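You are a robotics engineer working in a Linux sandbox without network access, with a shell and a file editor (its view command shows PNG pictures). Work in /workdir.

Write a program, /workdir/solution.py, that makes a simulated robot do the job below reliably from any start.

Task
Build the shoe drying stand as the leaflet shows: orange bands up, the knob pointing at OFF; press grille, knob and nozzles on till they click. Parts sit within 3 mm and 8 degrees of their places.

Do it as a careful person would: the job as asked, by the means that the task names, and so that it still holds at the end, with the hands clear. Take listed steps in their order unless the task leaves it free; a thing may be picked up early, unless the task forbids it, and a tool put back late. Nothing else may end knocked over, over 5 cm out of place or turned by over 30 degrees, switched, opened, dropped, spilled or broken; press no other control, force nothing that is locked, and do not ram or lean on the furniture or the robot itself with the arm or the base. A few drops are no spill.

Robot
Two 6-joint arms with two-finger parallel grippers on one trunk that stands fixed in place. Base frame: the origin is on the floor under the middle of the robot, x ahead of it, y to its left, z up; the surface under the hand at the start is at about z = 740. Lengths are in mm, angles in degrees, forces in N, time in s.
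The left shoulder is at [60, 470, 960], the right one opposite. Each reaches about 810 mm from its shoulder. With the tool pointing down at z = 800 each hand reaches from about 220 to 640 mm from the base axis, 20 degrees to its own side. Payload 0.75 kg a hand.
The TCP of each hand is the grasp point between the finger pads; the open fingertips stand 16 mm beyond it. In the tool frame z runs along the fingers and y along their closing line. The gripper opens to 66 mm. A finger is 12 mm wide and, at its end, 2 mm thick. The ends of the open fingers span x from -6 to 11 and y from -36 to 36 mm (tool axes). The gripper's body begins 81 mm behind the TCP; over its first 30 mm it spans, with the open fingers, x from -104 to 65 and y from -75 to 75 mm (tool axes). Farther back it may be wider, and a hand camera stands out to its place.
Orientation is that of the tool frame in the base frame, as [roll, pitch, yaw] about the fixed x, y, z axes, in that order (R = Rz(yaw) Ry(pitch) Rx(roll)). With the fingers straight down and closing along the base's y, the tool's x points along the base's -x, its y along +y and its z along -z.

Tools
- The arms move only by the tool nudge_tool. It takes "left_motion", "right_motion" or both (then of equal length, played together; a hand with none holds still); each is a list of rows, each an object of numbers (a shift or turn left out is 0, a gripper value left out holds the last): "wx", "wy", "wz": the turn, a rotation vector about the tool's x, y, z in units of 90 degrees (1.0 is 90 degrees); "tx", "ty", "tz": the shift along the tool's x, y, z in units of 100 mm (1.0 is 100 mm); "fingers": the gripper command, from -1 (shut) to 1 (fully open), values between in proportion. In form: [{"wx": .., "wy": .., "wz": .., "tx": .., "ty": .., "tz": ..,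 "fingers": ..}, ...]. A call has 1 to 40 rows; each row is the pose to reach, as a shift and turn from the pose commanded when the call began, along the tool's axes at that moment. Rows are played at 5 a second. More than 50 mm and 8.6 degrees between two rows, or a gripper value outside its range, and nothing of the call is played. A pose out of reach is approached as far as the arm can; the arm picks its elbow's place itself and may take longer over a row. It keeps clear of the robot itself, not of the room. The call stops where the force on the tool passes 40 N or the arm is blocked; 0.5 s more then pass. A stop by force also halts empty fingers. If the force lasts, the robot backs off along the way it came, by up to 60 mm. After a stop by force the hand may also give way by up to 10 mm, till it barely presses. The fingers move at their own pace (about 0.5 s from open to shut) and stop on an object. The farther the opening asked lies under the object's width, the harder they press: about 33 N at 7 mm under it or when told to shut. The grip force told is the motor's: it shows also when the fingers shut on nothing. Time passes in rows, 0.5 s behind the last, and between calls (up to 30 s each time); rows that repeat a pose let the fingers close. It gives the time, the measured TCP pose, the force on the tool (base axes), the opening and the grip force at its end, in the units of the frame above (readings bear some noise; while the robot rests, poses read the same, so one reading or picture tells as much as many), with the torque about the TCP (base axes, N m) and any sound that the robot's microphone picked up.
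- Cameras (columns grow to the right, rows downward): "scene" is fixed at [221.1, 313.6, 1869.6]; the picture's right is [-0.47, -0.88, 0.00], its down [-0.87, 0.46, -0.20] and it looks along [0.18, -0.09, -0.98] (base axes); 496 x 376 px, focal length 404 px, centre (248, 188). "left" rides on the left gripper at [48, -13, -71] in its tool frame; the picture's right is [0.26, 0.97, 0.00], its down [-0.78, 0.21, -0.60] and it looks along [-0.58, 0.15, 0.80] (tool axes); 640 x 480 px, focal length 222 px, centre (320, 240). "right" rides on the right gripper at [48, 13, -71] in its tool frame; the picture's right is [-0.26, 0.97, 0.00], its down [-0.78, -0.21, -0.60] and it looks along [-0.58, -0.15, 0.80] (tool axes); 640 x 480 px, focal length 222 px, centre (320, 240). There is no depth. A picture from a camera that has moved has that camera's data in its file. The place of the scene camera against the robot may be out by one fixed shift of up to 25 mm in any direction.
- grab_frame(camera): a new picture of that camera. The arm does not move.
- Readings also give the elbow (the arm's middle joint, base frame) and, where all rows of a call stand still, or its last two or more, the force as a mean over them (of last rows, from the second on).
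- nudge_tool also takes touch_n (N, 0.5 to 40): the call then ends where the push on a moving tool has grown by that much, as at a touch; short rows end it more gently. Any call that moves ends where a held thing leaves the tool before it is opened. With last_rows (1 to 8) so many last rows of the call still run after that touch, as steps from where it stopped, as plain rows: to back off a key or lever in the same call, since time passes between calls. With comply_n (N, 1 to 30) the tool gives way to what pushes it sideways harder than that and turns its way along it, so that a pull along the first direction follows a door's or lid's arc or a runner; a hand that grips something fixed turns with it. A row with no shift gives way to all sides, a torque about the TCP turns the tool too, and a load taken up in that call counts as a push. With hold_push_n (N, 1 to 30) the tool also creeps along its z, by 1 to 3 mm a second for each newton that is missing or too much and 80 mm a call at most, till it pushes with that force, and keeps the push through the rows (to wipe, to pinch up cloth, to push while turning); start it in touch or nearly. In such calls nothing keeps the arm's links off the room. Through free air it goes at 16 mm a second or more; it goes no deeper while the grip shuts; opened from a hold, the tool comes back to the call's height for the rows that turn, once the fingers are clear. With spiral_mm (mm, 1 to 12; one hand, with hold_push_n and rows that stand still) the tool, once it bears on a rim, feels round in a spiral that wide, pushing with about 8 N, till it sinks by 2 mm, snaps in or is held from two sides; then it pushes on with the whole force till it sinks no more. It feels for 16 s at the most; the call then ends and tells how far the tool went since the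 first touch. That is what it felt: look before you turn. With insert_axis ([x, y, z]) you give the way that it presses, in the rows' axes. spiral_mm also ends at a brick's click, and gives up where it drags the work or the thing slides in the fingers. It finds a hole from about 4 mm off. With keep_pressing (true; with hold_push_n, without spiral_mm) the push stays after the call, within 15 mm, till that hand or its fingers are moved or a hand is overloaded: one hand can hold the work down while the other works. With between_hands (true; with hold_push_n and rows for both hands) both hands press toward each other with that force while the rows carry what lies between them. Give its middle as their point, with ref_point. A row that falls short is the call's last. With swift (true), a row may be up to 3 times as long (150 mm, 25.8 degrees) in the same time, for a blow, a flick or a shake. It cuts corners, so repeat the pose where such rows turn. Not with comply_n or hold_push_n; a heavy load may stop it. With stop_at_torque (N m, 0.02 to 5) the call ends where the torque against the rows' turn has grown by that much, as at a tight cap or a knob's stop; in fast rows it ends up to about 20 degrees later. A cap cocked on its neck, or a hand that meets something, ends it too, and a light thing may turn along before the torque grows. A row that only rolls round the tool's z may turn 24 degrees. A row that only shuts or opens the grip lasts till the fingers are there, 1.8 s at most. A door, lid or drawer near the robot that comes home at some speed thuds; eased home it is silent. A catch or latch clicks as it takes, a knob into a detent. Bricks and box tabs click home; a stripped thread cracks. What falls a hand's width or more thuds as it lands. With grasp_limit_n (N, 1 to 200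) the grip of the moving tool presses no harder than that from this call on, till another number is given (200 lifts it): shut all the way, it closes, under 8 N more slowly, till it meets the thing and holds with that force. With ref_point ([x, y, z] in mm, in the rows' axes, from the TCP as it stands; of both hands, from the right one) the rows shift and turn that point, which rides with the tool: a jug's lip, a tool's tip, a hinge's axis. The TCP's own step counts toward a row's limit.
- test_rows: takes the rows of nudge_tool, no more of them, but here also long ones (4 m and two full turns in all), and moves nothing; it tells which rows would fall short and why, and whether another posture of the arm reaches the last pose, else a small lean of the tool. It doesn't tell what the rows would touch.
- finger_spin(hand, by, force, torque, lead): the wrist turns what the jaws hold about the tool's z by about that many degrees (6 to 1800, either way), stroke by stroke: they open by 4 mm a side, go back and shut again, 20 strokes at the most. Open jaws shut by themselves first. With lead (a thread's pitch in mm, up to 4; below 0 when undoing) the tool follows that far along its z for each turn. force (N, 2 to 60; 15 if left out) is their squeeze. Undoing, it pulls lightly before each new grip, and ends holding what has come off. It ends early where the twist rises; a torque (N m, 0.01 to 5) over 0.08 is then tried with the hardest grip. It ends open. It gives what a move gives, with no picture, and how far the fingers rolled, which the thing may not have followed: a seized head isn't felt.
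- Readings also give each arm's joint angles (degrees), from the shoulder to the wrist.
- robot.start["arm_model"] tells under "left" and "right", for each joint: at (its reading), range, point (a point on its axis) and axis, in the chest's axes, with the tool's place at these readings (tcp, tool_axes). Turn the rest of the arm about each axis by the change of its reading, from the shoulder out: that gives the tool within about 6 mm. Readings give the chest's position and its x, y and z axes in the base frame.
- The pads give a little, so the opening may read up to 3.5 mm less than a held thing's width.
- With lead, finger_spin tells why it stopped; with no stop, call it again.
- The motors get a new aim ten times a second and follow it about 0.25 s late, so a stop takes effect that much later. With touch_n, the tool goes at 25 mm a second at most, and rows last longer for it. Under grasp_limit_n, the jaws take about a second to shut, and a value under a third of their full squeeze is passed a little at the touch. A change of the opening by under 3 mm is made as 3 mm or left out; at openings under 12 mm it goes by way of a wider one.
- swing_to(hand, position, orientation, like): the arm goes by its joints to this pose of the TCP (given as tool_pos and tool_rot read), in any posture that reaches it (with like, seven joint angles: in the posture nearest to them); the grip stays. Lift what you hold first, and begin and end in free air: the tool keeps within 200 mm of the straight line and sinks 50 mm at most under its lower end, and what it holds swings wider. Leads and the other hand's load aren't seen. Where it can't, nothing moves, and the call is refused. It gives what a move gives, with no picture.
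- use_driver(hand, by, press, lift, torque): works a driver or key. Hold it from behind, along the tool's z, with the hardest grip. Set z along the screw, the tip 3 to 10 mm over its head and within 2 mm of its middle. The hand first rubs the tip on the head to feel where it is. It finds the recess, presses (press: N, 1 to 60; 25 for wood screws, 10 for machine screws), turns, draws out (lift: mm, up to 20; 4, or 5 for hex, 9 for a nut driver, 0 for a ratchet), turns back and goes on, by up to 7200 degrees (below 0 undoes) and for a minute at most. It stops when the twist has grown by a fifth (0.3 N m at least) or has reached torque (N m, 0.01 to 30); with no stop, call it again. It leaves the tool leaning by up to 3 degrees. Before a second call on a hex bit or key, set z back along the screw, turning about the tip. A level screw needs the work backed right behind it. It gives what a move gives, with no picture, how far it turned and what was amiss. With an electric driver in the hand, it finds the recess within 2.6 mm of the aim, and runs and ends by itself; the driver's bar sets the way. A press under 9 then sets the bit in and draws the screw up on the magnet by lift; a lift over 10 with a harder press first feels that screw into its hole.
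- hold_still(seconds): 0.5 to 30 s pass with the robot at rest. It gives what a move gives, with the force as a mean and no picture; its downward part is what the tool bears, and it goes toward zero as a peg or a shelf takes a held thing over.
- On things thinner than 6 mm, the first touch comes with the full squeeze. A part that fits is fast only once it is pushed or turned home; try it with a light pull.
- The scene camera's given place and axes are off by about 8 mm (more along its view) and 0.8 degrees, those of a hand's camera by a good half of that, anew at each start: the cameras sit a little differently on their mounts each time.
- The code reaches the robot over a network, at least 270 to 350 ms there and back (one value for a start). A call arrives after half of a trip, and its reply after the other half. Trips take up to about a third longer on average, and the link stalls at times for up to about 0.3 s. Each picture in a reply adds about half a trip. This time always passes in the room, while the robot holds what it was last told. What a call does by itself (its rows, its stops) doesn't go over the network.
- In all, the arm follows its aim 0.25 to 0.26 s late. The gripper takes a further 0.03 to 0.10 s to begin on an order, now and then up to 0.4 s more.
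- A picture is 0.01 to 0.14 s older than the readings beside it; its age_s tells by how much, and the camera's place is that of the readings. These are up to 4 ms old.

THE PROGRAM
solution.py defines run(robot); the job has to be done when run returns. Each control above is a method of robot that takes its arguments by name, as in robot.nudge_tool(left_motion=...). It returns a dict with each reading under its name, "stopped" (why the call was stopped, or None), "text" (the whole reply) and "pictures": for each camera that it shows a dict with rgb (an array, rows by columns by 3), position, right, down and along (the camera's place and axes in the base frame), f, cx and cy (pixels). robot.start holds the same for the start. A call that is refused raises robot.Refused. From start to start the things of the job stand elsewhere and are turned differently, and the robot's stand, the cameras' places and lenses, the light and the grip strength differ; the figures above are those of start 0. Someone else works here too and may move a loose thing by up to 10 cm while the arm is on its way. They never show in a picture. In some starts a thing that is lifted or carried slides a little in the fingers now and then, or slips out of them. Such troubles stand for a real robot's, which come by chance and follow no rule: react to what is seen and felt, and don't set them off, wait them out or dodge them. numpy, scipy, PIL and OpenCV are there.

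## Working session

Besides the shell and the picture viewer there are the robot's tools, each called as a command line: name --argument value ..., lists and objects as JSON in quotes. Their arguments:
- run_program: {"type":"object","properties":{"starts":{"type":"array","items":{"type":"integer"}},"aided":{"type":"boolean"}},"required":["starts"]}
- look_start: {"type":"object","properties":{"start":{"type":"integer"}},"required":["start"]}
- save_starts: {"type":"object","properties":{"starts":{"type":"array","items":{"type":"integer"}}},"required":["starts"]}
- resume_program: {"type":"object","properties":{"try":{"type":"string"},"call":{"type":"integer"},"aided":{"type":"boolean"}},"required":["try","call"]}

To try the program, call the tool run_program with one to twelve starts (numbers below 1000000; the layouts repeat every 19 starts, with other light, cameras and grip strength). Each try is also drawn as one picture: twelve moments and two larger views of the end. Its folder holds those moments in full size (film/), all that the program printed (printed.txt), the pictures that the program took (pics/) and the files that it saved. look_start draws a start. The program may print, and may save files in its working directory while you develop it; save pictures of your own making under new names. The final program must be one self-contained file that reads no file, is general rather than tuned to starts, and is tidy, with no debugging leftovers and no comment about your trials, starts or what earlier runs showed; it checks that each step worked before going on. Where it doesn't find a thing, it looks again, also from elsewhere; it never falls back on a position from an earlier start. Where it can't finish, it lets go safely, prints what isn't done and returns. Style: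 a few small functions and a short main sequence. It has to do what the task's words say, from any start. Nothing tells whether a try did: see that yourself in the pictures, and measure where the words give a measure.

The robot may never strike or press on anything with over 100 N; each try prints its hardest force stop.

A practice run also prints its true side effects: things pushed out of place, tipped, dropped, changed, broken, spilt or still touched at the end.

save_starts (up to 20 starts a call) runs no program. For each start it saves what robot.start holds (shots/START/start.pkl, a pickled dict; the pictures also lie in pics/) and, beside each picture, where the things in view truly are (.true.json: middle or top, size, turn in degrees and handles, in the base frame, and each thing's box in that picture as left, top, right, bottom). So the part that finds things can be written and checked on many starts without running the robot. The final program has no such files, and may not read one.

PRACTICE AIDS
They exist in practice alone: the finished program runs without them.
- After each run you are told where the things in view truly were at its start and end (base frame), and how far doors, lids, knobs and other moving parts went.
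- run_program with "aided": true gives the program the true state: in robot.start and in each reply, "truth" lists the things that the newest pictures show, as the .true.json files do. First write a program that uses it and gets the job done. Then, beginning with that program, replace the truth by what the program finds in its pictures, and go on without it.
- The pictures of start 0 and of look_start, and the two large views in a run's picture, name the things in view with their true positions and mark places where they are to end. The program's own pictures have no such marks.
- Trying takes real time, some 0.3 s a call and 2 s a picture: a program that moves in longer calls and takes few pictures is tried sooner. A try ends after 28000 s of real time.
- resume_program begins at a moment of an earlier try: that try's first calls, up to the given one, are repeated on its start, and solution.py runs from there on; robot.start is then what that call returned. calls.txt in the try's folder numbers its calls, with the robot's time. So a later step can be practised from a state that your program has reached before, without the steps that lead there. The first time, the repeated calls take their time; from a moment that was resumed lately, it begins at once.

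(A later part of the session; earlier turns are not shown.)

```bash
cd /workdir && cat src/g_plan.py src/h_bench.py src/e_reach.py | cut -c1-220; cat rep.py dev/head.py dev/full.py
```

```text
# ---------------------------------------------------------------- planning a move

LEANS, ROLLS, TURNS = (0, 12, 21, *range(27, 51, 3), 51, 57, *range(63, 145, 9), 160, 180), (0, 180), range(0, 360, 10)
# Where the pads take a part: how high on it, how far the fingertips reach past that point, and at what cost.
HOLDS = {FILTER: ((14, 6, 0), (16, 4, 1), (16.5, 2, 4)), GRILLE: ((15, 9, 0), (19, 5, 1), (21, 2, 4)),
         KNOB: ((12, 7, 0), (15, 4, 1), (16, 2, 4)), CUP: ((13.5, 8, 0), (14, 4, 1)), CEDAR: ((24, 6, 0), (26, 4, 1), (15, 6, 2)),
         SHORT_TUBE: ((62, 15, 0), (78, 7, 1)), LONG_TUBE: ((100, 15, 0), (122, 7, 1)), NOZZLE: ((23, 13, 0), (30, 5, 1), (12, 5, 1.5), (24, 2, 3))}
HOVER = 70


@lru_cache
def grasps(kind):
    """Tool poses in the part's frame, by hold, lean, roll and turn about the part's axis."""
    return np.array([[[[shifted(pointing(turn, lean, roll), UP * height) @ pose((-1.5, 0, depth - 16)) for turn in TURNS]
                       for roll in ROLLS] for lean in LEANS] for height, depth, _ in HOLDS[kind]])


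def opening(kind):
    return min(OPEN, 2 * kind.radius + 16)


def tool_costs(arms, tools, gap, things):
    """The cost of working at each tool pose, for each arm; without things, their nearness is left out."""
    low, high = (np.array([strain(arm.model.joints_for(pose(UP * lift) @ tools)) for arm in arms]) for lift in (0, HOVER))
    costs = np.maximum(low, 0.7 * high) + 1.5 * (1 + tools[:, 2, 2]) + 15 * tools[:, 2, 1] ** 2
    if things is not None:
        usable = np.isfinite(costs).any(0)
        room = hand_clearance(tools[usable], gap, things)
        costs[:, usable] += np.where(room > -3, 6 * np.maximum(1 - room / 14, 0) ** 2 + 3 * np.maximum(3 - room, 0), np.inf)
    return costs


def hold_costs(arms, kind, where, things=None, firmness=1.0):
    """The cost of each grasp of a part at this pose, for each arm; those like one that has failed cost more."""
    tools = where @ grasps(kind)
    usable = (tools[..., 2, 2] < 0.05) & (abs(tools[..., 2, 1]) < 0.7)
    costs = np.full((len(arms), *usable.shape), np.inf)
    costs[:, usable] = tool_costs(arms, tools[usable], opening(kind), things)
    for cost, arm in zip(costs, arms):
        for tool in arm.failures:
            cost += 3 * np.exp(-(((tools - tool) * (1.6, 1.6, 1.6, 0.02)) ** 2).sum((-1, -2)))
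    return costs + firmness * np.array(HOLDS[kind])[:, 2, None, None, None]


def best_turn(arm, where, things, turns=range(-180, 180, 10)):
    """The pose for the held part, turned about the upright as far as the way that it sits in the hand asks for."""
    kind = arm.held.kind
    poses = np.array([nudged(where @ pose(kind.middle), np.r_[0, 0, turn, 0, 0, 0]) @ pose(-kind.middle) for turn in turns])
    costs = tool_costs([arm], poses @ inverse(arm.grip), opening(kind), things)[0] + np.minimum(0.1 * np.abs(turns), 3)
    note("best turn", turns[costs.argmin()], costs.min())
    if np.isinf(costs.min()):
        raise Trouble(f"the {kind.name} is held badly")
    return poses[costs.argmin()]


def best_carry(kind, picks, drops):
    """The cheapest pair of grasps that hold the part alike: its cost, and the index of each."""
    costs = picks + (drops if kind is KNOB else drops.min(-1, keepdims=True))
    pick = np.unravel_index(costs.argmin(), costs.shape)
    return costs[pick], pick, pick if kind is KNOB else (*pick[:-1], drops[pick[:-1]].argmin())


class Move(NamedTuple):
    arm: Arm
    part: Thing
    grasp: np.ndarray
    goal: np.ndarray
    final: bool
    cost: float


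def plan(arms, part, seat, things, spots, direct=True):
    """The next move of a part: onto its seat if one arm may and can do that well, else to a spot from where one can."""
    kind = part.kind
    picks, seats = hold_costs(arms, kind, part.pose, things), hold_costs(arms, kind, seat, things, 2.5)
    options = [(*best_carry(kind, picks, seats + (0 if direct else np.inf)), seat)]

    def by_way_of(where, obstacles):
        stops = hold_costs(arms, kind, where, obstacles)
        cost, pick, drop = best_carry(kind, picks, stops)
        return cost + best_carry(kind, stops, seats)[0] + 1.5, pick, drop, where

    if options[0][0] > picks.min() + seats.min() + 2:
        shoulders = np.array([arms[costs.reshape(2, -1).min(1).argmin()].model.shoulder[:3, 3] for costs in (picks, seats)])
        room = np.min([thing.distance(spots + 20 * UP) for thing in things], axis=0) - kind.size
        merit = np.minimum(room, 60) - np.maximum(np.linalg.norm(spots[:, None] - shoulders, axis=2).max(1), 520) / 2
        ways = ["lying"] if kind is NOZZLE else ["upright"] if part.pose[2, 2] > 0.9 else ["upright", "lying"]
        stops = [pose(spots[i], (0, 0, yaw)) @ resting(kind, way) for i in np.argsort(-merit + 1000 * (room < 12))[:14]
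                 if room[i] >= 12 for way in ways for yaw in (range(0, 360, 30) if way == "lying" or kind is KNOB else [0])]
        for hope, *_, where in sorted((by_way_of(where, None) for where in stops), key=lambda option: option[0])[:40]:
            if hope > min(option[0] for option in options) - 0.4:
                break
            options.append(by_way_of(where, things))
    cost, pick, drop, where = min(options, key=lambda option: option[0])
    grasp = grasps(kind)[pick[1:]]
    return Move(arms[pick[0]], part, grasp, where @ grasps(kind)[drop[1:]] @ inverse(grasp), where is seat, cost)


def blockers(arms, part, fixed, others):
    """The other parts that lie in the way of the part's best grasp, if no grasp among them is nearly as good."""
    bare = hold_costs(arms, part.kind, part.pose, fixed)
    if hold_costs(arms, part.kind, part.pose, fixed + others).min() <= bare.min() + 6:
        return []
    points, radii = hand_points(round(opening(part.kind)))
    points = carry(part.pose @ grasps(part.kind)[np.unravel_index(bare.argmin(), bare.shape)[1:]], points)
    return [other for other in others if (other.distance(points) - radii).min() < 10]


def touching(stand, things):
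    return [thing for thing in things if stand.distance(carry(thing.pose, thing.kind.corners)).min() < 15]


def better_stand(arms, stand, home, leaflet, parts):
    """The base at a place close to its home where it does not shut a part in; None if it may stay."""
    def trouble(place, part):
        return min(hold_costs(arms, part.kind, part.pose, [place, leaflet]).min(), 30)

    def total(place):
        return sum(trouble(place, part) for part in hard) + 2 * len(touching(place, parts)) + math.dist(place.middle, home) / 20

    costs = {part: trouble(stand, part) for part in parts}
    if max(costs.values()) < 13:
        return None
    hard = [part for part in parts if costs[part] > 5]
    shifts = [(x, y, 0) for x, y in product(range(-39, 40, 13), repeat=2) if math.hypot(x, y) < 42]
    places = [Thing(STAND, shifted(stand.pose, home - stand.middle + shift)) for shift in shifts]
    best = min((place for place in places if not touching(place, [leaflet])), key=total, default=stand)
    note("better stand", best.middle - stand.middle, total(best), total(stand))
    return best if total(best) < total(stand) - 6 else None

# ---------------------------------------------------------------- the table

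class Seat(NamedTuple):
    """A part's place on the base: the height of its foot where it first meets the rim, and when it is home."""
    kind: Kind
    place: tuple
    mouth: float
    home: float


TUBES, TUBE_FOOT = (SHORT_TUBE, SHORT_TUBE, LONG_TUBE, LONG_TUBE), DECK + 4
TUBE_TOPS = [(place, TUBE_FOOT + kind.height) for place, kind in zip(SPIGOTS, TUBES)]
SEATS = [Seat(FILTER, WELL, 54, DECK), Seat(GRILLE, WELL, 54, DECK), Seat(KNOB, SHAFT, 58, DECK + 1),
         *(Seat(CUP, place, SPIGOT_TOP, DECK) for place in SPIGOTS),
         *(Seat(kind, place, SPIGOT_TOP, TUBE_FOOT) for place, kind in zip(SPIGOTS, TUBES)),
         *(Seat(CEDAR, place, top, top - 15.3) for place, top in TUBE_TOPS),
         *(Seat(NOZZLE, place, top, top - 17.5) for place, top in TUBE_TOPS)]
OFF = -90  # the way from the shaft to the word OFF, in the base's own frame
PLAINEST_FIRST = (CUP, LONG_TUBE, FILTER, KNOB, CEDAR, NOZZLE, SHORT_TUBE, GRILLE)
# Where each hand looks from: x, y, z, heading, lean and roll.
OUTLOOKS = {"left": ((310, 640, 980, 30, 0, 40), (330, 700, 990, 20, 0, 0), (470, 750, 980, -30, 20, 140),
                     (520, 640, 980, 10, 15, -75), (400, 480, 970, 0, -10, 60), (490, 380, 980, -30, 25, -110),
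                     (540, 400, 980, -10, 10, -140), (300, 330, 990, -60, 15, -20), (440, 230, 950, 10, 20, 10),
                     (380, 60, 990, -50, 0, -50), (480, 300, 950, -70, 20, 30), (540, 130, 970, -35, 30, 140)),
            "right": ((300, -290, 990, 20, 0, 0), (330, -230, 980, -40, 25, -140), (520, -230, 980, 25, 15, 70),
                      (400, -90, 970, 45, -10, -70), (530, -70, 980, 40, 25, -140), (490, -20, 950, 20, 30, -30),
                      (440, 80, 970, 55, 35, 10), (290, 30, 990, 65, 15, 70), (380, 20, 970, 80, 20, 150),
                      (450, -150, 950, 70, 20, 30))}


class Table:
    """What is known of the things on the table."""

    def __init__(self, views):
        self.stand = calibrate(views)
        self.leaflet, self.loose, self.seated, self.blanks, self.stale = find_leaflet(views, self.stand), [], {}, [], False
        self.search_all(views)
        x, y, _ = np.transpose([thing.middle for thing in self.things(self.leaflet)])
        self.spots = grid((find_edge(views, x.min() + 20) + 60, x.max()), (y.min() + 20, y.max() - 20), 30, 0).reshape(-1, 3)
        self.stand_home = self.stand.middle

    def things(self, *but):
        return [thing for thing in (self.stand, self.leaflet, *self.loose, *self.seated.values()) if thing not in but]

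    def parts(self, kind):
        return [part for part in self.loose if part.kind is kind]

    def open_seats(self, kind):
        return [seat for seat in SEATS if seat.kind is kind and seat not in self.seated]

    def missing(self, kind):
        return len(self.open_seats(kind)) - len(self.parts(kind))

    def seat_pose(self, seat, lift=0):
        return self.stand.pose @ pose((*seat.place, seat.home + lift), (0, 0, OFF))

    def off_seat(self, part, seat):
        """How far a part is from sitting home: aside and up in mm, and turned in degrees."""
        local = inverse(self.seat_pose(seat)) @ part.pose
        x, y, z = carry(local, part.kind.middle) - part.kind.middle
        return math.hypot(x, y), z, np.linalg.norm(turn_of(local)) if part.kind is KNOB else angle(local[:3, 2], UP)

    def at_seat(self, seat):
        """The loose part, if any, that is on the seat or on the base right beside it."""
        return next((part for part in self.parts(seat.kind) if self.off_seat(part, seat)[0] < 40), None)

    def on_seat(self, part, seat):
        aside, up, turn = self.off_seat(part, seat)
        return aside < 5 and up < seat.mouth - seat.home - 3 and turn < 15

    def doubt(self, part):
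        """Far from the base, or where a close look found nothing, a candidate is less likely to be real."""
        far = max(math.dist(part.middle, self.stand.middle) - 520, 0)
        return far / 500 + 0.2 * sum(math.dist(part.middle, place) < 25 for place in self.blanks)

    def search(self, views, kind, ways, floors):
        if self.missing(kind):
            known = self.things()
            found = [(score - 0.05 * ways.index(way), part) for way in ways for floor in floors
                     for score, part in candidates(views, kind, way, known, floor)]
            self.loose += choose_best(found, self.missing(kind), known, self.doubt)
            note("search", kind.name, np.array(sorted((s for s, _ in found), reverse=True)[:7]), self.missing(kind))

    def search_all(self, views):
        """Searches for the missing parts, resting as they are laid out."""
        for kind in PLAINEST_FIRST:
            self.search(views, kind, ["lying" if kind is NOZZLE else "upright"], [0])

    def find_on_seat(self, views, seat):
        """Counts a part as there if the views show it on this seat, whether it is home or not."""
        parts = [Thing(seat.kind, self.seat_pose(seat, lift)) for lift in np.arange(0, seat.mouth - seat.home + 3, 4)]
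        for part in parts:
            part.put(part.pose, (2, 2, 5, 2, 2, 2))
        scores = [fit_closely(views, part, (4, 3, 2), self.things()) - 0.02 * i for i, part in enumerate(parts)]
        note("on seat", np.array(scores), np.array(self.off_seat(parts[np.argmax(scores)], seat)))
        if max(scores) > 0.25:
            self.loose.append(parts[np.argmax(scores)])

    def refit_stand(self, views, seat, reaches=(8, 6, 4, 2)):
        """Fits the base, with all that sits on it, to the views; what is at the seat counts threefold."""
        parts = [part for part in (self.stand, *self.seated.values()) if part.kind is not NOZZLE]
        patches = [(carry(inverse(self.stand.pose) @ part.pose, points), colour) for part in parts for points, colour in part.kind.patches]
        patches += 2 * [patch for patch in patches if math.dist(patch[0].mean(0)[:2], seat.place) < 10]
        whole = Thing(Kind("stand", patches, [BOX]), self.stand.pose)
        whole.put(whole.pose, np.multiply((0, 0, 0.7, 2, 2, 0), (reaches[0] / 8) ** 2), self.stand.pose @ pose((*seat.place, 0)))
        fit(views, [whole], reaches, self.things())
        self.stand.put(whole.pose)
        for seat, part in self.seated.items():
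            part.put(self.seat_pose(seat))
        note("stand", whole.error[2:5], support(views, whole, self.things()))

    def take_stock(self, views, seat):
        """Finds the base again, keeps the loose parts that are still where they were, and searches for the others."""
        found = max(find_stand(views), key=lambda stand: stand.pose[:3, 0] @ self.stand.pose[:3, 0])
        note("base again", support(views, found), support(views, self.stand), (found.pose - self.stand.pose)[:2, 3])
        if support(views, found) > support(views, self.stand) + 0.1:
            self.stand.put(found.pose)
        self.refit_stand(views, seat, (15, 10, 6, 4, 2))
        self.stale = False
        self.loose = [part for part in self.loose if support(nearest(views, part.middle, 5), part, self.things()) > FOUND - 0.1]
        if self.missing(seat.kind) and not self.at_seat(seat):
            self.find_on_seat(nearest(views, self.seat_pose(seat)[:3, 3], 6), seat)
        for kind in PLAINEST_FIRST:
            self.search(views, kind, ["upright", "lying", "upside down"], [0, DECK])

# ---------------------------------------------------------------- reach and clearance

HAND_BOXES = (((-22, 22), (-75, 75), (-95, -72)), ((43, 57), (-23, 23), (-88, -71)), ((50, 65), (-23, 23), (-95, -82)),
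              ((-38, 15), (-20, 20), (-135, -95)), ((-112, -62), (-22, 22), (-135, -95)))
BODY = Thing(ROBOT, pose(UP * TABLE))


@lru_cache
def hand_points(gap):
    """Points all over the hand in the tool frame, and the radius of a ball round each."""
    sections = np.array([[np.interp(z, [row[4] for row in FINGER[::-1]], column[::-1]) for column in zip(*FINGER)]
                         for z in (16, 10, 3, -6, -16, -27, -38, -50, -62)])
    points = [(x, side * (gap / 2 + y), z) for x0, x1, y0, y1, z in sections
              for x in (x0, (x0 + x1) / 2, x1) for y in (y0, y1) for side in (-1, 1)]
    for box in HAND_BOXES:
        points += product(*(np.linspace(low, high, 2 + (high - low) // 24) for low, high in box))
    return np.array(points + [(0, 0, -150), (0, 0, -180), (0, 0, -215)]), np.r_[np.zeros(len(points)), 38, 38, 42]


def clearance(points, radii, things):
    """For each set of balls, its distance from the things and the robot's body, up to 40 mm. The table may be nearer."""
    room = np.minimum(3 * (points[..., 2] - TABLE - radii) + 5, 40)
    radii = np.broadcast_to(radii, room.shape)
    for thing in (BODY, *things):
        near = points[..., 0] < 260 if thing is BODY else ((points - thing.middle) ** 2).sum(-1) < (thing.kind.size + radii + 30) ** 2
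        if near.any():
            room[near] = np.minimum(room[near], thing.distance(points[near]) - radii[near])
    return room.min(-1)


def hand_clearance(tools, gap, things, load=None):
    """The clearance of the hand at each pose; load holds the points of a carried part in the tool frame."""
    points, radii = hand_points(round(gap))
    if load is not None:
        points, radii = np.r_[points, load], np.r_[radii, np.zeros(len(load))]
    return clearance(points @ tools[:, :3, :3].transpose(0, 2, 1) + tools[:, None, :3, 3], radii, things)


def strain(joints):
    """A cost of postures that grows toward the joints' limits and singular points, and is infinite there."""
    heading, lift, elbow, roll, bend, twist = np.moveaxis(joints, -1, 0)
    margins = np.array([(elbow - 24) / 35, (160 - elbow) / 25, (lift + 60) / 25, (69.8 - lift) / 14, (110 - abs(heading)) / 20,
                        (130 - abs(roll)) / 60, (bend - 7) / 30, (122 - bend) / 15, (168 - abs(twist)) / 40])
    return np.where((margins > 0).all(0), 3 * (np.maximum(1 - margins, 0) ** 2).sum(0), np.inf)


def raised(model, tool, height):
    """The tool lifted to the height, and drawn toward the shoulder as far as the reach asks for."""
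    inward = (model.shoulder[:3, 3] - tool[:3, 3]) * (1, 1, 0)
    tools = np.array([shifted(tool, UP * max(0, height - tool[2, 3]) + inward * share) for share in np.arange(0, 0.5, 0.02)])
    return tools[np.isfinite(strain(model.joints_for(tools))).argmax()]


def drawn_back(tool, distance):
    """The tool drawn upward off a part, square to the fingers' closing line."""
    way = UP - tool[:3, 1] * tool[2, 1]
    return shifted(tool, way * distance / np.linalg.norm(way))


def between(start, end, shift=10, turn=10):
    """Poses along the straight way from start to end, no farther apart than the shift and the turn."""
    step = np.r_[turn_of(end @ inverse(start)), end[:3, 3] - start[:3, 3]]
    count = 2 + int(max(np.linalg.norm(step[:3]) / turn, np.linalg.norm(step[3:]) / shift))
    return np.array([nudged(start, step * share) for share in np.linspace(0, 1, count)])


def straight(model, start, end):
    return model.joints_for(between(start, end))


def route(model, start, end, gap, things, load=None):
    """Joint angles along the lowest clear way: straight up, across and straight down."""
    best = -np.inf, None
    for height in range(int(max(start[2, 3], end[2, 3])), 1200, 25):
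        rise, fall = straight(model, start, raised(model, start, height)), straight(model, raised(model, end, height), end)
        if np.isnan(np.r_[rise, fall]).any():
            continue
        path = np.r_[rise, np.linspace(rise[-1], fall[0], 3 + int(abs(fall[0] - rise[-1]).max() / 2))[1:-1], fall]
        frames = np.array([model.frames(joints) for joints in path])
        tools, forearms = frames[:, -1], np.linspace(frames[:, 2, :3, 3], frames[:, 4, :3, 3], 7, axis=1)
        room = np.minimum(hand_clearance(tools, gap, things, load), clearance(forearms, 40, things))
        needed = np.minimum.reduce([np.full(len(path), 22), *(
            room[i] - 3 + 0.3 * np.linalg.norm((tools - tools[i])[:, :2].reshape(-1, 8) * (60, 60, 60, 1, 60, 60, 60, 1), axis=1)
            for i in (0, -1))])
        best = max(best, ((room - needed).min(), path), key=lambda pair: pair[0])
        if best[0] >= 0:
            break
    if best[0] < -12:
        raise Trouble("no clear way")
    return best[1]
import sys,glob,re
# compact report of runs: rep.py 014
for d in sorted(glob.glob('/workdir/runs/%s*'%sys.argv[1])):
    L=open(d+'/log.txt').read().split('\n'); out=''; 
    for l in L:
        w=l.split()
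        if len(w)<3: continue
        if w[2]=='=====': 
            i=w.index('left') if 'left' in w else w.index('right'); out+=' %s%s%s'%(w[3][:3],w[i][0].upper(),'' if w[i+1]=='True' else '>')
        elif w[2]=='HOOK': out+='+' if w[-1]=='IN' else 'x'
        elif w[2]=='pressed': out+='!' if w[4]=='True' else '.'
        elif w[2]=='TROUBLE': out+=' [%s: %s]'%(w[0],' '.join(w[3:])[:70])
        elif w[2]=='>>' and 'snap' not in l: out+=' {%s: %s}'%(w[0],' '.join(w[3:])[:60])
        elif w[2]=='search' and int(w[0])>60: out+=' S'
    print(d.split('/')[-1],L[-2].split()[1],out,'||',open(d+'/printed.txt').read().strip().split('\n')[-1][:150])

import pickle, glob, time
np.set_printoptions(linewidth=200, suppress=True, precision=2)
ALLK={k.name:k for k in (CUP,CEDAR,FILTER,KNOB,GRILLE,SHORT_TUBE,LONG_TUBE,NOZZLE,STAND,LEAFLET)}
class Recorder:
    def __init__(self, robot):
        self.robot, self.start, self.Refused, self.n = robot, robot.start, robot.Refused, 0; self.t = 0
        self.f = open('rec.pkl', 'wb'); pickle.dump(robot.start, self.f)
    def __getattr__(self, name):
        def call(**kw):
            r = getattr(self.robot, name)(**kw); self.n += 1; self.t = r.get('t') or self.t
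            x = ' | '.join(l for l in r['text'].split('\n') if not l.startswith(('left_', 'right_', 'chest', 't:')) and "joints allow" not in l and not l.startswith("stops so far"))
            if x and name != 'grab_frame': note('   >>', x[:300])
            pickle.dump((name, kw, r), self.f); self.f.flush()
            return r
        return call
REC = [None]; LOG = [None]
def note(*a):
    r = REC[0]
    if LOG[0] is None: LOG[0] = open('log.txt', 'w')
    print(*((r.n, 't%.0f' % r.t) if r else ()), *(('%.2f' % x) if isinstance(x, float) else x for x in a), flush=True, file=LOG[0])
main = run
CASES = [None]
def dump(what, **d):
    if CASES[0] is None: CASES[0] = open('cases.pkl', 'wb')
    pickle.dump(dict(d, what=what, n=REC[0].n), CASES[0]); CASES[0].flush()
def _things(ts): return [(t.kind.name, t.pose) for t in ts]
_mg, _fs, _sv = Builder.measure_grip, Table.find_on_seat, Builder.survey
def measure_grip(self, arm):
    g0 = arm.grip; v = _mg(self, arm)
    dump('hand', side=arm.side, gap=arm.gap, tool=arm.tool, g0=g0, g1=arm.grip, kind=arm.held.kind.name, things=_things(self.obstacles(arm))); return v
def find_on_seat(self, views, seat):
    dump('seat', views=len(views), seat=SEATS.index(seat), things=_things(self.things())); return _fs(self, views, seat)
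def survey(self):
    _sv(self); dump('survey', cal={a.side: a.model.error for a in self.arms}, things=_things(self.table.things()))
Builder.measure_grip, Table.find_on_seat, Builder.survey = measure_grip, find_on_seat, survey
def run(robot):
    REC[0] = Recorder(robot); main(REC[0])
```

run_program --starts '[0,9,10,3]'

```text
start 0: the program ran to its end; ended at 1848 s after 731 calls; force stops 0; side effects: none; picture: runs/023_start0/film.png
truly, at the start (base frame, mm): drying stand base middle [464.0, 271.0, 778.0], turned -91.0 degrees; drip cup middle [362.0, 513.0, 747.0], turned -163.0 degrees; short air tube middle [328.0, 55.0, 782.0], turned -122.0 degrees; cedar insert middle [317.0, 586.0, 755.0], turned -146.0 degrees; drip cup middle [264.0, -45.0, 747.0], turned 151.0 degrees; short air tube middle [461.0, 715.0, 782.0], turned -129.0 degrees; cedar insert middle [577.0, 652.0, 755.0], turned -171.0 degrees; drip cup middle [266.0, 684.0, 747.0], turned -121.0 degrees; long air tube middle [427.0, -91.0, 805.0], turned 32.0 degrees; cedar insert middle [331.0, 346.0, 755.0], turned 2.0 degrees; drip cup middle [274.0, -132.0, 747.0], turned 106.0 degrees; long air tube middle [297.0, 418.0, 805.0], turned -107.0 degrees; cedar insert middle [608.0, -75.0, 755.0], turned 172.0 degrees; air filter middle [600.0, 80.0, 749.0], turned -178.0 degrees; air nozzle middle [342.0, 739.0, 761.0], turned 91.0 degrees; air nozzle middle [481.0, 612.0, 761.0], turned 152.0 degrees
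truly, at the end (base frame, mm): drying stand base middle [464.0, 271.0, 778.0], turned -91.0 degrees; drip cup middle [497.0, 314.0, 793.0], turned -25.0 degrees; short air tube middle [497.0, 314.0, 832.0], turned 155.0 degrees; drip cup middle [495.0, 226.0, 793.0], turned -156.0 degrees; short air tube middle [499.0, 402.0, 832.0], turned 34.0 degrees; drip cup middle [499.0, 402.0, 793.0], turned -67.0 degrees; long air tube middle [494.0, 138.0, 855.0], turned 122.0 degrees; drip cup middle [493.0, 138.0, 793.0], turned -112.0 degrees; long air tube middle [495.0, 226.0, 855.0], turned 104.0 degrees; air filter middle [427.0, 359.0, 795.0], turned 37.0 degrees; air nozzle middle [497.0, 402.0, 886.0], turned 107.0 degrees; air nozzle middle [497.0, 314.0, 886.0], turned -50.0 degrees; air nozzle middle [495.0, 226.0, 931.0], turned 69.0 degrees; air nozzle middle [493.0, 139.0, 931.0], turned -113.0 degrees; filter grille middle [426.0, 359.0, 798.0], turned 146.0 degrees; timer knob middle [422.0, 183.0, 796.0], turned -91.0 degrees
Trying again: dropped.
Trying again: dropped.
Trying again: dropped.
The stand is built.

start 9: the program ran to its end; ended at 3497 s after 1284 calls; force stops 0; side effects: none; picture: runs/023_start9/film.png
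truly, at the start (base frame, mm): drying stand base middle [513.0, 225.0, 778.0], turned -90.0 degrees; drip cup middle [500.0, 709.0, 747.0], turned -68.0 degrees; short air tube middle [369.0, 69.0, 782.0], turned -6.0 degrees; cedar insert middle [359.0, 549.0, 755.0], turned 108.0 degrees; drip cup middle [438.0, -112.0, 747.0], turned -145.0 degrees; short air tube middle [554.0, 462.0, 782.0], turned 93.0 degrees; cedar insert middle [286.0, 355.0, 755.0], turned 143.0 degrees; drip cup middle [391.0, 460.0, 747.0], turned -128.0 degrees; long air tube middle [440.0, -221.0, 805.0], turned -41.0 degrees; cedar insert middle [380.0, 271.0, 755.0], turned -74.0 degrees; drip cup middle [620.0, -81.0, 747.0], turned 6.0 degrees; long air tube middle [670.0, 592.0, 805.0], turned -74.0 degrees; cedar insert middle [605.0, -208.0, 755.0], turned -54.0 degrees; air filter middle [303.0, 267.0, 749.0], turned -93.0 degrees; air nozzle middle [424.0, 575.0, 761.0], turned -108.0 degrees; air nozzle middle [642.0, 247.0, 761.0], turned -71.0 degrees
truly, at the end (base frame, mm): drying stand base middle [519.0, 220.0, 778.0], turned -88.0 degrees; drip cup middle [500.0, 709.0, 747.0], turned -68.0 degrees; short air tube middle [369.0, 69.0, 782.0], turned -7.0 degrees; cedar insert middle [359.0, 549.0, 755.0], turned 108.0 degrees; drip cup middle [438.0, -112.0, 747.0], turned -145.0 degrees; short air tube middle [554.0, 462.0, 782.0], turned 93.0 degrees; cedar insert middle [286.0, 355.0, 755.0], turned 143.0 degrees; drip cup middle [391.0, 460.0, 747.0], turned -128.0 degrees; long air tube middle [440.0, -221.0, 805.0], turned -41.0 degrees; cedar insert middle [380.0, 271.0, 755.0], turned -74.0 degrees; drip cup middle [620.0, -81.0, 747.0], turned 6.0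 degrees; long air tube middle [670.0, 592.0, 805.0], turned -74.0 degrees; cedar insert middle [605.0, -208.0, 755.0], turned -54.0 degrees; air filter middle [477.0, 307.0, 795.0], turned -8.0 degrees; air nozzle middle [424.0, 575.0, 761.0], turned -108.0 degrees; air nozzle middle [642.0, 247.0, 761.0], turned -71.0 degrees
Trying again: the filter is not where it was.
Trying again: dropped.
Trying again: the knob was missed by the fingers.
Trying again: the knob does not go in.
Trying again: the knob does not go in.
Trying again: the knob does not go in.
Trying again: the knob does not go in.
Trying again: the knob does not go in.
Trying again: the knob does not go in.
Trying again: the knob does not go in.
Trying again: the knob does not go in.
Trying again: the knob is not where it was.
Stopped: a knob could not be fitted. Not fitted: knob, drip cup, drip cup, drip cup, drip cup, short tube, short tube, long tube, long tube, cedar insert, cedar insert, cedar insert, cedar insert, nozzle, nozzle, nozzle, nozzle.

start 10: the program ran to its end; ended at 2207 s after 867 calls; force stops 0; side effects: none; picture: runs/023_start10/film.png
truly, at the start (base frame, mm): drying stand base middle [552.0, 261.0, 778.0], turned 85.0 degrees; drip cup middle [360.0, 671.0, 747.0], turned 147.0 degrees; short air tube middle [668.0, -33.0, 782.0], turned -154.0 degrees; cedar insert middle [691.0, 463.0, 755.0], turned -17.0 degrees; drip cup middle [401.0, 97.0, 747.0], turned 79.0 degrees; short air tube middle [683.0, 183.0, 782.0], turned 66.0 degrees; cedar insert middle [606.0, 492.0, 755.0], turned -20.0 degrees; drip cup middle [484.0, 606.0, 747.0], turned 70.0 degrees; long air tube middle [413.0, -101.0, 805.0], turned -53.0 degrees; cedar insert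 middle [671.0, 120.0, 755.0], turned 7.0 degrees; drip cup middle [415.0, -15.0, 747.0], turned 121.0 degrees; long air tube middle [597.0, 658.0, 805.0], turned 10.0 degrees; cedar insert middle [312.0, -140.0, 755.0], turned 81.0 degrees; air filter middle [343.0, 232.0, 749.0], turned 89.0 degrees; air nozzle middle [692.0, 280.0, 761.0], turned -129.0 degrees; air nozzle middle [574.0, 559.0, 761.0], turned 119.0 degrees
truly, at the end (base frame, mm): drying stand base middle [552.0, 261.0, 778.0], turned 85.0 degrees; drip cup middle [531.0, 396.0, 793.0], turned 4.0 degrees; short air tube middle [508.0, 132.0, 832.0], turned -105.0 degrees; drip cup middle [516.0, 220.0, 793.0], turned 73.0 degrees; short air tube middle [516.0, 220.0, 832.0], turned 159.0 degrees; drip cup middle [524.0, 309.0, 793.0], turned 163.0 degrees; long air tube middle [524.0, 308.0, 855.0], turned -4.0 degrees; long air tube middle [531.0, 395.0, 855.0], turned -118.0 degrees; air filter middle [585.0, 170.0, 795.0], turned -21.0 degrees; air nozzle middle [523.0, 307.0, 931.0], turned -161.0 degrees; air nozzle middle [531.0, 395.0, 931.0], turned 153.0 degrees; air nozzle middle [509.0, 132.0, 885.0], turned -122.0 degrees; air nozzle middle [516.0, 220.0, 886.0], turned 177.0 degrees; filter grille middle [584.0, 170.0, 798.0], turned -95.0 degrees; timer knob middle [599.0, 345.0, 796.0], turned 84.0 degrees
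Trying again: dropped.
Trying again: the grille was missed by the fingers.
Trying again: the grille is not where it was.
Trying again: dropped.
Trying again: dropped.
The stand is built.

start 3: the program ran to its end; ended at 1909 s after 688 calls; force stops 0; side effects: none; picture: runs/023_start3/film.png
truly, at the start (base frame, mm): drying stand base middle [563.0, 275.0, 778.0], turned -90.0 degrees; drip cup middle [327.0, 554.0, 747.0], turned 0.0 degrees; short air tube middle [704.0, 162.0, 782.0], turned 125.0 degrees; cedar insert middle [698.0, 477.0, 755.0], turned 73.0 degrees; drip cup middle [555.0, -112.0, 747.0], turned -119.0 degrees; short air tube middle [681.0, 286.0, 782.0], turned -42.0 degrees; cedar insert middle [400.0, 521.0, 755.0], turned -106.0 degrees; drip cup middle [479.0, 540.0, 747.0], turned -140.0 degrees; long air tube middle [497.0, -6.0, 805.0], turned -10.0 degrees; cedar insert middle [392.0, -198.0, 755.0], turned -120.0 degrees; drip cup middle [376.0, -23.0, 747.0], turned 178.0 degrees; long air tube middle [566.0, 543.0, 805.0], turned 11.0 degrees; cedar insert middle [350.0, 143.0, 755.0], turned -136.0 degrees; air filter middle [444.0, 107.0, 749.0], turned -73.0 degrees; air nozzle middle [368.0, 724.0, 761.0], turned 27.0 degrees; air nozzle middle [546.0, 731.0, 761.0], turned 98.0 degrees
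truly, at the end (base frame, mm): drying stand base middle [562.0, 276.0, 778.0], turned -89.0 degrees; drip cup middle [327.0, 554.0, 747.0], turned 0.0 degrees; short air tube middle [704.0, 162.0, 782.0], turned 125.0 degrees; cedar insert middle [698.0, 477.0, 755.0], turned 73.0 degrees; drip cup middle [555.0, -112.0, 747.0], turned -119.0 degrees; short air tube middle [681.0, 286.0, 782.0], turned -42.0 degrees; cedar insert middle [400.0, 521.0, 755.0], turned -106.0 degrees; drip cup middle [479.0, 540.0, 747.0], turned -140.0 degrees; long air tube middle [497.0, -6.0, 805.0], turned -10.0 degrees; cedar insert middle [392.0, -198.0, 755.0], turned -120.0 degrees; drip cup middle [376.0, -23.0, 747.0], turned 178.0 degrees; long air tube middle [566.0, 543.0, 805.0], turned 11.0 degrees; cedar insert middle [350.0, 143.0, 755.0], turned -136.0 degrees; air filter middle [520.0, 363.0, 795.0], turned 97.0 degrees; air nozzle middle [368.0, 724.0, 761.0], turned 27.0 degrees; air nozzle middle [546.0, 731.0, 761.0], turned 98.0 degrees
Trying again: dropped.
Trying again: the grille was missed by the fingers.
Trying again: the grille is not where it was.
Trying again: the grille was missed by the fingers.
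Trying again: the grille was missed by the fingers.
Trying again: the grille was missed by the fingers.
Trying again: the grille was missed by the fingers.
Trying again: the grille was missed by the fingers.
Trying again: the grille was missed by the fingers.
Trying again: the grille was missed by the fingers.
Trying again: the grille is not where it was.
Trying again: the grille is not where it was.
Stopped: a grille could not be fitted. Not fitted: grille, knob, drip cup, drip cup, drip cup, drip cup, short tube, short tube, long tube, long tube, cedar insert, cedar insert, cedar insert, cedar insert, nozzle, nozzle, nozzle, nozzle.
```

```bash
cd /workdir; python rep.py 023 | cut -c1-900; grep -v ">>" runs/023_start9/log.txt | sed -n '9,75p' | cut -c1-170
```

```text
023_start0 t1841  filL {56: heard: thud} [57: dropped] S filL> filL+. griL+.! knoL+! driL {211: heard: thud} [212: dropped] S driL+. driL+. driL+. driL+. shoL+. shoL+. lonL+. lonL+. cedL {411: heard: thud} [412: dropped] S cedL> cedL+. cedL+. cedL+. cedR> cedL+. nozL+.! nozL+ nozL+..... nozL! nozL+.! nozR+ nozL+.! || The stand is built.
023_start10 t2202  filL+. griL [74: dropped] griL [130: the grille was missed by the fingers] griL [184: the grille is not where it was] S griL+..! knoL+.! driL {298: heard: thud} [299: dropped] S driL+. driL+. driL+. driL+. shoR> shoL+. shoL+. lonL {486: heard: thud} {487: heard: thud} [487: dropped] S lonL> lonL+. lonL+. cedL+. cedL+... cedL+. cedL+. nozR+ nozL+..... nozL! nozR> nozL+.! nozL> nozL+.! nozL+ nozL+.! || The stand is built.
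023_start3 t1898  filL+. griL [75: dropped] griL [131: the grille was missed by the fingers] griL [183: the grille is not where it was] griL [238: the grille was missed by the fingers] griL [294: the grille was missed by the fingers] griL [350: the grille was missed by the fingers] griL [408: the grille was missed by the fingers] griL [465: the grille was missed by the fingers] griL [521: the grille was missed by the fingers] griL [579: the grille was missed by the fingers] griL [631: the grille is not where it was] griL [683: the grille is not where it was] || Stopped: a grille could not be fitted. Not fitted: grille, knob, drip cup, drip cup, drip cup, drip cup, short tube, short tube, long tube, long tube,
023_start9 t3490  filL [50: the filter is not where it was] S filL+. griL+.! knoR> [157: dropped] S knoR> [216: the knob was missed by the fingers] S knoR> knoLxxxxxxxx [330: the knob does not go in] knoLxxxxxxxx [445: the knob does not go in] knoLxxxxxxx [553: the knob does not go in] knoLxxxxxxxx [666: the knob does not go in] knoLxxxxxxxx [777: the knob does not go in] knoLxxxxxxx [883: the knob does not go in] S knoR> knoLxxxxxxxx [1010: the knob does not go in] knoLxxxxxxx [1120: the knob does not go in] S knoR> knoL [1191: the knob is not where it was] S knoR> knoL+....! || Stopped: a knob could not be fitted. Not fitted: knob, drip cup, drip cup, drip cup, drip cup, short tube, short tube, long tube, long tube, cedar ins
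47 t126 ===== filter left True 1.39 0.00 0.00
50 t167 refit [0. 0. 0.] -0.11
50 t167 TROUBLE the filter is not where it was
99 t296 base again 0.92 0.92 [ 0.17 -0.12]
99 t296 stand [0.03 0.15 0.12] 0.93
99 t296 on seat [0.09 0.06 0.03] [0.18 0.01 0.02]
99 t296 search filter [0.91 0.81 0.54] 0
99 t296 ===== filter left True 1.47 0.00 0.00
102 t316 refit [-0.   -0.54 -0.14] 0.76
104 t318 refit [0.   0.17 0.26] 0.79
106 t322 closed [ 0.46 -0.19 -1.13] 35.00
106 t322 best turn 0 1.91
106 t322 tilt 0 5.62 0.38
108 t327 in hand [-0.12  0.47 -0.07] [-0.41  0.22  0.1 ] 0.75 0 0
108 t327 stand [ 0.21  0.3  -0.31] 0.88
111 t335 HOOK filter 0 [-3.2  0.4  5.2] [ 0.9 -0.6  0.9] [ 0.3  0.8 -7.1] IN
112 t336 down 1.34
114 t340 pressed 5 False 1.34
117 t343 on seat [0.66 0.64 0.42] [ 0.58 -0.39  0.13]
117 t343 ===== grille left True 0.48 21.00 21.00
119 t354 refit [ 0.   -0.32 -0.13] 0.66
121 t357 refit [0.   0.04 0.15] 0.69
123 t361 closed [0.21 0.23 0.45] 49.50
123 t361 best turn 0 0.38
123 t361 tilt -180 3.00 3.00
125 t367 in hand [-0.06 -0.9   0.1 ] [-0.68  0.16  0.78] 0.63 -6.00 25
125 t367 stand [ 0.67  0.23 -0.43] 0.71
128 t375 HOOK grille 0 [ 6.  -0.4  5.8] [-0.4  0.6  2. ] [ 0.4  0.2 -6.5] IN
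129 t376 SKIP PRESS
132 t380 on seat [0.57 0.56 0.22] [0.63 1.77 0.13]
132 t380 on top left 1.10 12.00
135 t388 down 1.37
137 t392 pressed 16 False -1.22
139 t396 pressed 22 True -2.31
143 t401 on seat [0.69 0.69 0.63] [0.83 0.59 1.77]
143 t401 ===== knob right False 9.30 51.00 51.00
146 t420 refit [0.39 0.52 0.54] 0.63
150 t425 refit [ 5.56 -0.67 -0.68] 0.71
154 t431 closed [ 0.74 -0.13  0.18] 26.40
154 t431 best turn 0 0.56
155 t436 DROP knob 0.87 [345.81 -15.11 789.77]
157 t439 TROUBLE dropped
207 t573 base again 0.83 0.73 [-0.76  0.01]
207 t573 stand [-0.96 -0.65 -2.22] 0.91
207 t573 on seat [ 0.01 -0.   -0.04 -0.07] [ 0.19 -0.67  3.82]
207 t573 search knob [0.8  0.63 0.61] 0
207 t573 ===== knob right False 9.03 34.32 57.00
209 t601 refit [0.77 0.07 0.07] 0.55
211 t604 refit [-0.19 -0.1  -0.01] 0.57
216 t613 closed [ 3.49  8.27 24.96] 0.00
216 t613 TROUBLE the knob was missed by the fingers
262 t742 base again 0.84 0.84 [0.03 0.01]
262 t742 stand [0.05 0.08 0.12] 0.93
262 t742 on seat [ 0.03  0.01 -0.01 -0.07] [0.81 0.04 9.08]
262 t742 search knob [0.76 0.63 0.57] 0
262 t742 ===== knob right False 4.03 45.00 45.00
264 t772 refit [-1.47 -0.27 -0.39] 0.54
266 t775 refit [ 2.85  0.39 -0.45] 0.56
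269 t780 closed [ 0.59  0.06 -0.63] 26.40
269 t780 best turn 0 0.48
271 t788 in hand [ 5.01  0.51 -3.75] [1.03 0.94 0.35] 0.38 -6.00 25
275 t795 rests [-0.38  0.57  0.  ] 0.47
275 t795 ===== knob left True 0.00 0.00 0.00
278 t811 refit [-0.33  1.89 -0.27] 0.47
280 t814 refit [ 0.41 -0.22 -0.09] 0.38
282 t818 closed [-0.24  0.73  0.24] 25.70
282 t818 tilt 0 0.03 8.01
```

```bash
cd /workdir && grep -v ">>" runs/023_start3/log.txt | sed -n '9,90p' | cut -c1-170; cat t44.py
```

```text
47 t123 ===== filter left True 1.29 0.00 0.00
51 t168 refit [-0.    0.87  0.38] 0.76
53 t170 refit [-0.   -0.02 -0.25] 0.81
55 t174 closed [-0.38  0.73 -1.06] 34.90
55 t174 best turn 0 1.74
55 t174 tilt -180 3.64 2.36
57 t181 in hand [-0.06 -0.94  0.08] [1.91 0.18 1.02] 0.76 0 0
57 t181 stand [ 0.07 -0.41  0.3 ] 0.89
60 t189 HOOK filter 0 [-3.5 -0.5  5.8] [ 0.6  1.1 -0. ] [ 0.4 -0.2 -7.3] IN
61 t190 down 0.58
63 t194 pressed 5 False 0.39
66 t197 on seat [0.67 0.66 0.48] [0.36 0.43 0.11]
66 t197 ===== grille left True 0.32 12.00 12.00
68 t208 refit [0.   0.07 0.65] 0.57
70 t211 refit [ 0.    0.02 -0.  ] 0.60
72 t215 closed [ 0.95  0.86 -0.6 ] 50.00
72 t215 best turn 0 0.35
72 t215 tilt -180 2.75 3.25
73 t218 DROP grille 0.86 [508.82 367.81 856.41]
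75 t221 TROUBLE dropped
124 t347 base again 0.86 0.86 [-0.49 -0.52]
124 t347 stand [-0.06  0.45 -0.34] 0.87
124 t347 on seat [0.34 0.32 0.3 ] [0.2  3.85 0.49]
124 t347 ===== grille left True 0.82 0.49 0.00
127 t368 refit [-0.   -0.26 -0.97] 0.35
129 t370 refit [-0.   -0.65 -0.53] 0.20
131 t375 closed [ 0.32 -0.93 -0.59] 34.60
131 t375 TROUBLE the grille was missed by the fingers
180 t503 base again 0.88 0.88 [0.1  0.12]
180 t503 stand [ 0.04 -0.05  0.06] 0.87
180 t503 on seat [0.34 0.32 0.28] [0.35 3.69 0.6 ]
180 t503 ===== grille left True 0.86 0.60 0.00
183 t522 refit [-0.    0.03 -0.54] 0.12
183 t522 TROUBLE the grille is not where it was
228 t643 base again 0.87 0.87 [-0.18 -0.01]
228 t643 stand [-0.05 -0.01 -0.05] 0.89
228 t643 on seat [0.32 0.29 0.2 ] [0.25 1.58 0.55]
228 t643 ===== grille left True 1.68 0.55 0.00
231 t662 refit [ 0.   -0.77  0.62] 0.33
233 t665 refit [-0.   -0.24  0.15] 0.14
238 t673 closed [ 1.49 -1.04  1.06] 34.90
238 t673 TROUBLE the grille was missed by the fingers
287 t800 base again 0.86 0.86 [0.04 0.09]
287 t800 stand [ 0.02 -0.07  0.02] 0.86
287 t800 on seat [0.35 0.32 0.28] [1.28 3.14 1.78]
287 t800 ===== grille left True 1.65 1.78 0.00
290 t819 refit [-0.    0.06 -0.01] 0.21
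292 t822 refit [-0.    0.14 -0.01] 0.14
294 t826 closed [ 0.36 -0.52 -1.07] 34.60
294 t826 TROUBLE the grille was missed by the fingers
343 t953 base again 0.87 0.87 [-0.32 -0.1 ]
343 t953 stand [ 0.11  0.22 -0.5 ] 0.87
343 t953 on seat [0.34 0.31 0.26] [0.59 3.16 0.96]
343 t953 ===== grille left True 2.85 41.66 42.00
346 t972 refit [-0.   -1.45  0.7 ] 0.28
348 t975 refit [ 0.   -0.35 -0.38] 0.12
350 t979 closed [-0.42 -0.04 -1.14] 34.60
350 t979 TROUBLE the grille was missed by the fingers
399 t1106 base again 0.86 0.85 [-0.72  0.51]
399 t1106 stand [ 0.22 -0.31 -0.98] 0.88
399 t1106 on seat [0.35 0.32 0.3 ] [0.24 3.1  1.36]
399 t1106 ===== grille left True 2.84 43.36 42.00
402 t1127 refit [0.   0.07 0.58] 0.21
404 t1130 refit [0.   0.45 0.34] 0.10
408 t1136 closed [-0.65  0.86  1.18] 34.60
408 t1136 TROUBLE the grille was missed by the fingers
457 t1263 base again 0.87 0.87 [0.   0.11]
457 t1263 stand [ 0.07 -0.02 -0.15] 0.87
457 t1263 on seat [0.35 0.32 0.28] [1.19 3.49 1.47]
457 t1263 ===== grille left True 3.27 51.90 51.00
460 t1282 refit [-0.   -1.31  0.92] 0.21
462 t1285 refit [ 0.    0.25 -0.79] 0.14
465 t1290 closed [ 0.13 -0.32 -0.34] 34.60
465 t1290 TROUBLE the grille was missed by the fingers
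510 t1414 base again 0.86 0.87 [-0.51 -0.05]
510 t1414 stand [ 0.17  0.1  -0.78] 0.88
510 t1414 on seat [0.34 0.3  0.23] [0.35 1.55 0.23]
510 t1414 ===== grille left True 4.13 44.83 45.00
513 t1435 refit [-0.    1.08 -0.21] 0.26
516 t1439 refit [-0.    0.96  0.16] 0.15
521 t1447 closed [-0.23 -0.33 -0.34] 42.00
521 t1447 TROUBLE the grille was missed by the fingers
# t44.py RUN n n n ... : plain pictures
from lib import *
r=surveyed(sys.argv[1]); ns=[int(x) for x in sys.argv[2:]]
ns=[min(s for s in r.shots if s>=n) for n in ns]
sheet([r.calls[n-1][2]['pictures'][r.calls[n-1][1]['camera']]['rgb'].astype(np.uint8) for n in ns],4,'/tmp/a.png',0.56,ns)
```

```bash
cd /workdir && rm -f /tmp/a.png; python t44.py 023_start3 74 77 79 81 83 85 87 89 91 93 95 97 99 127 129 183 2>&1 | tail -3
```

```text
(no output)
```

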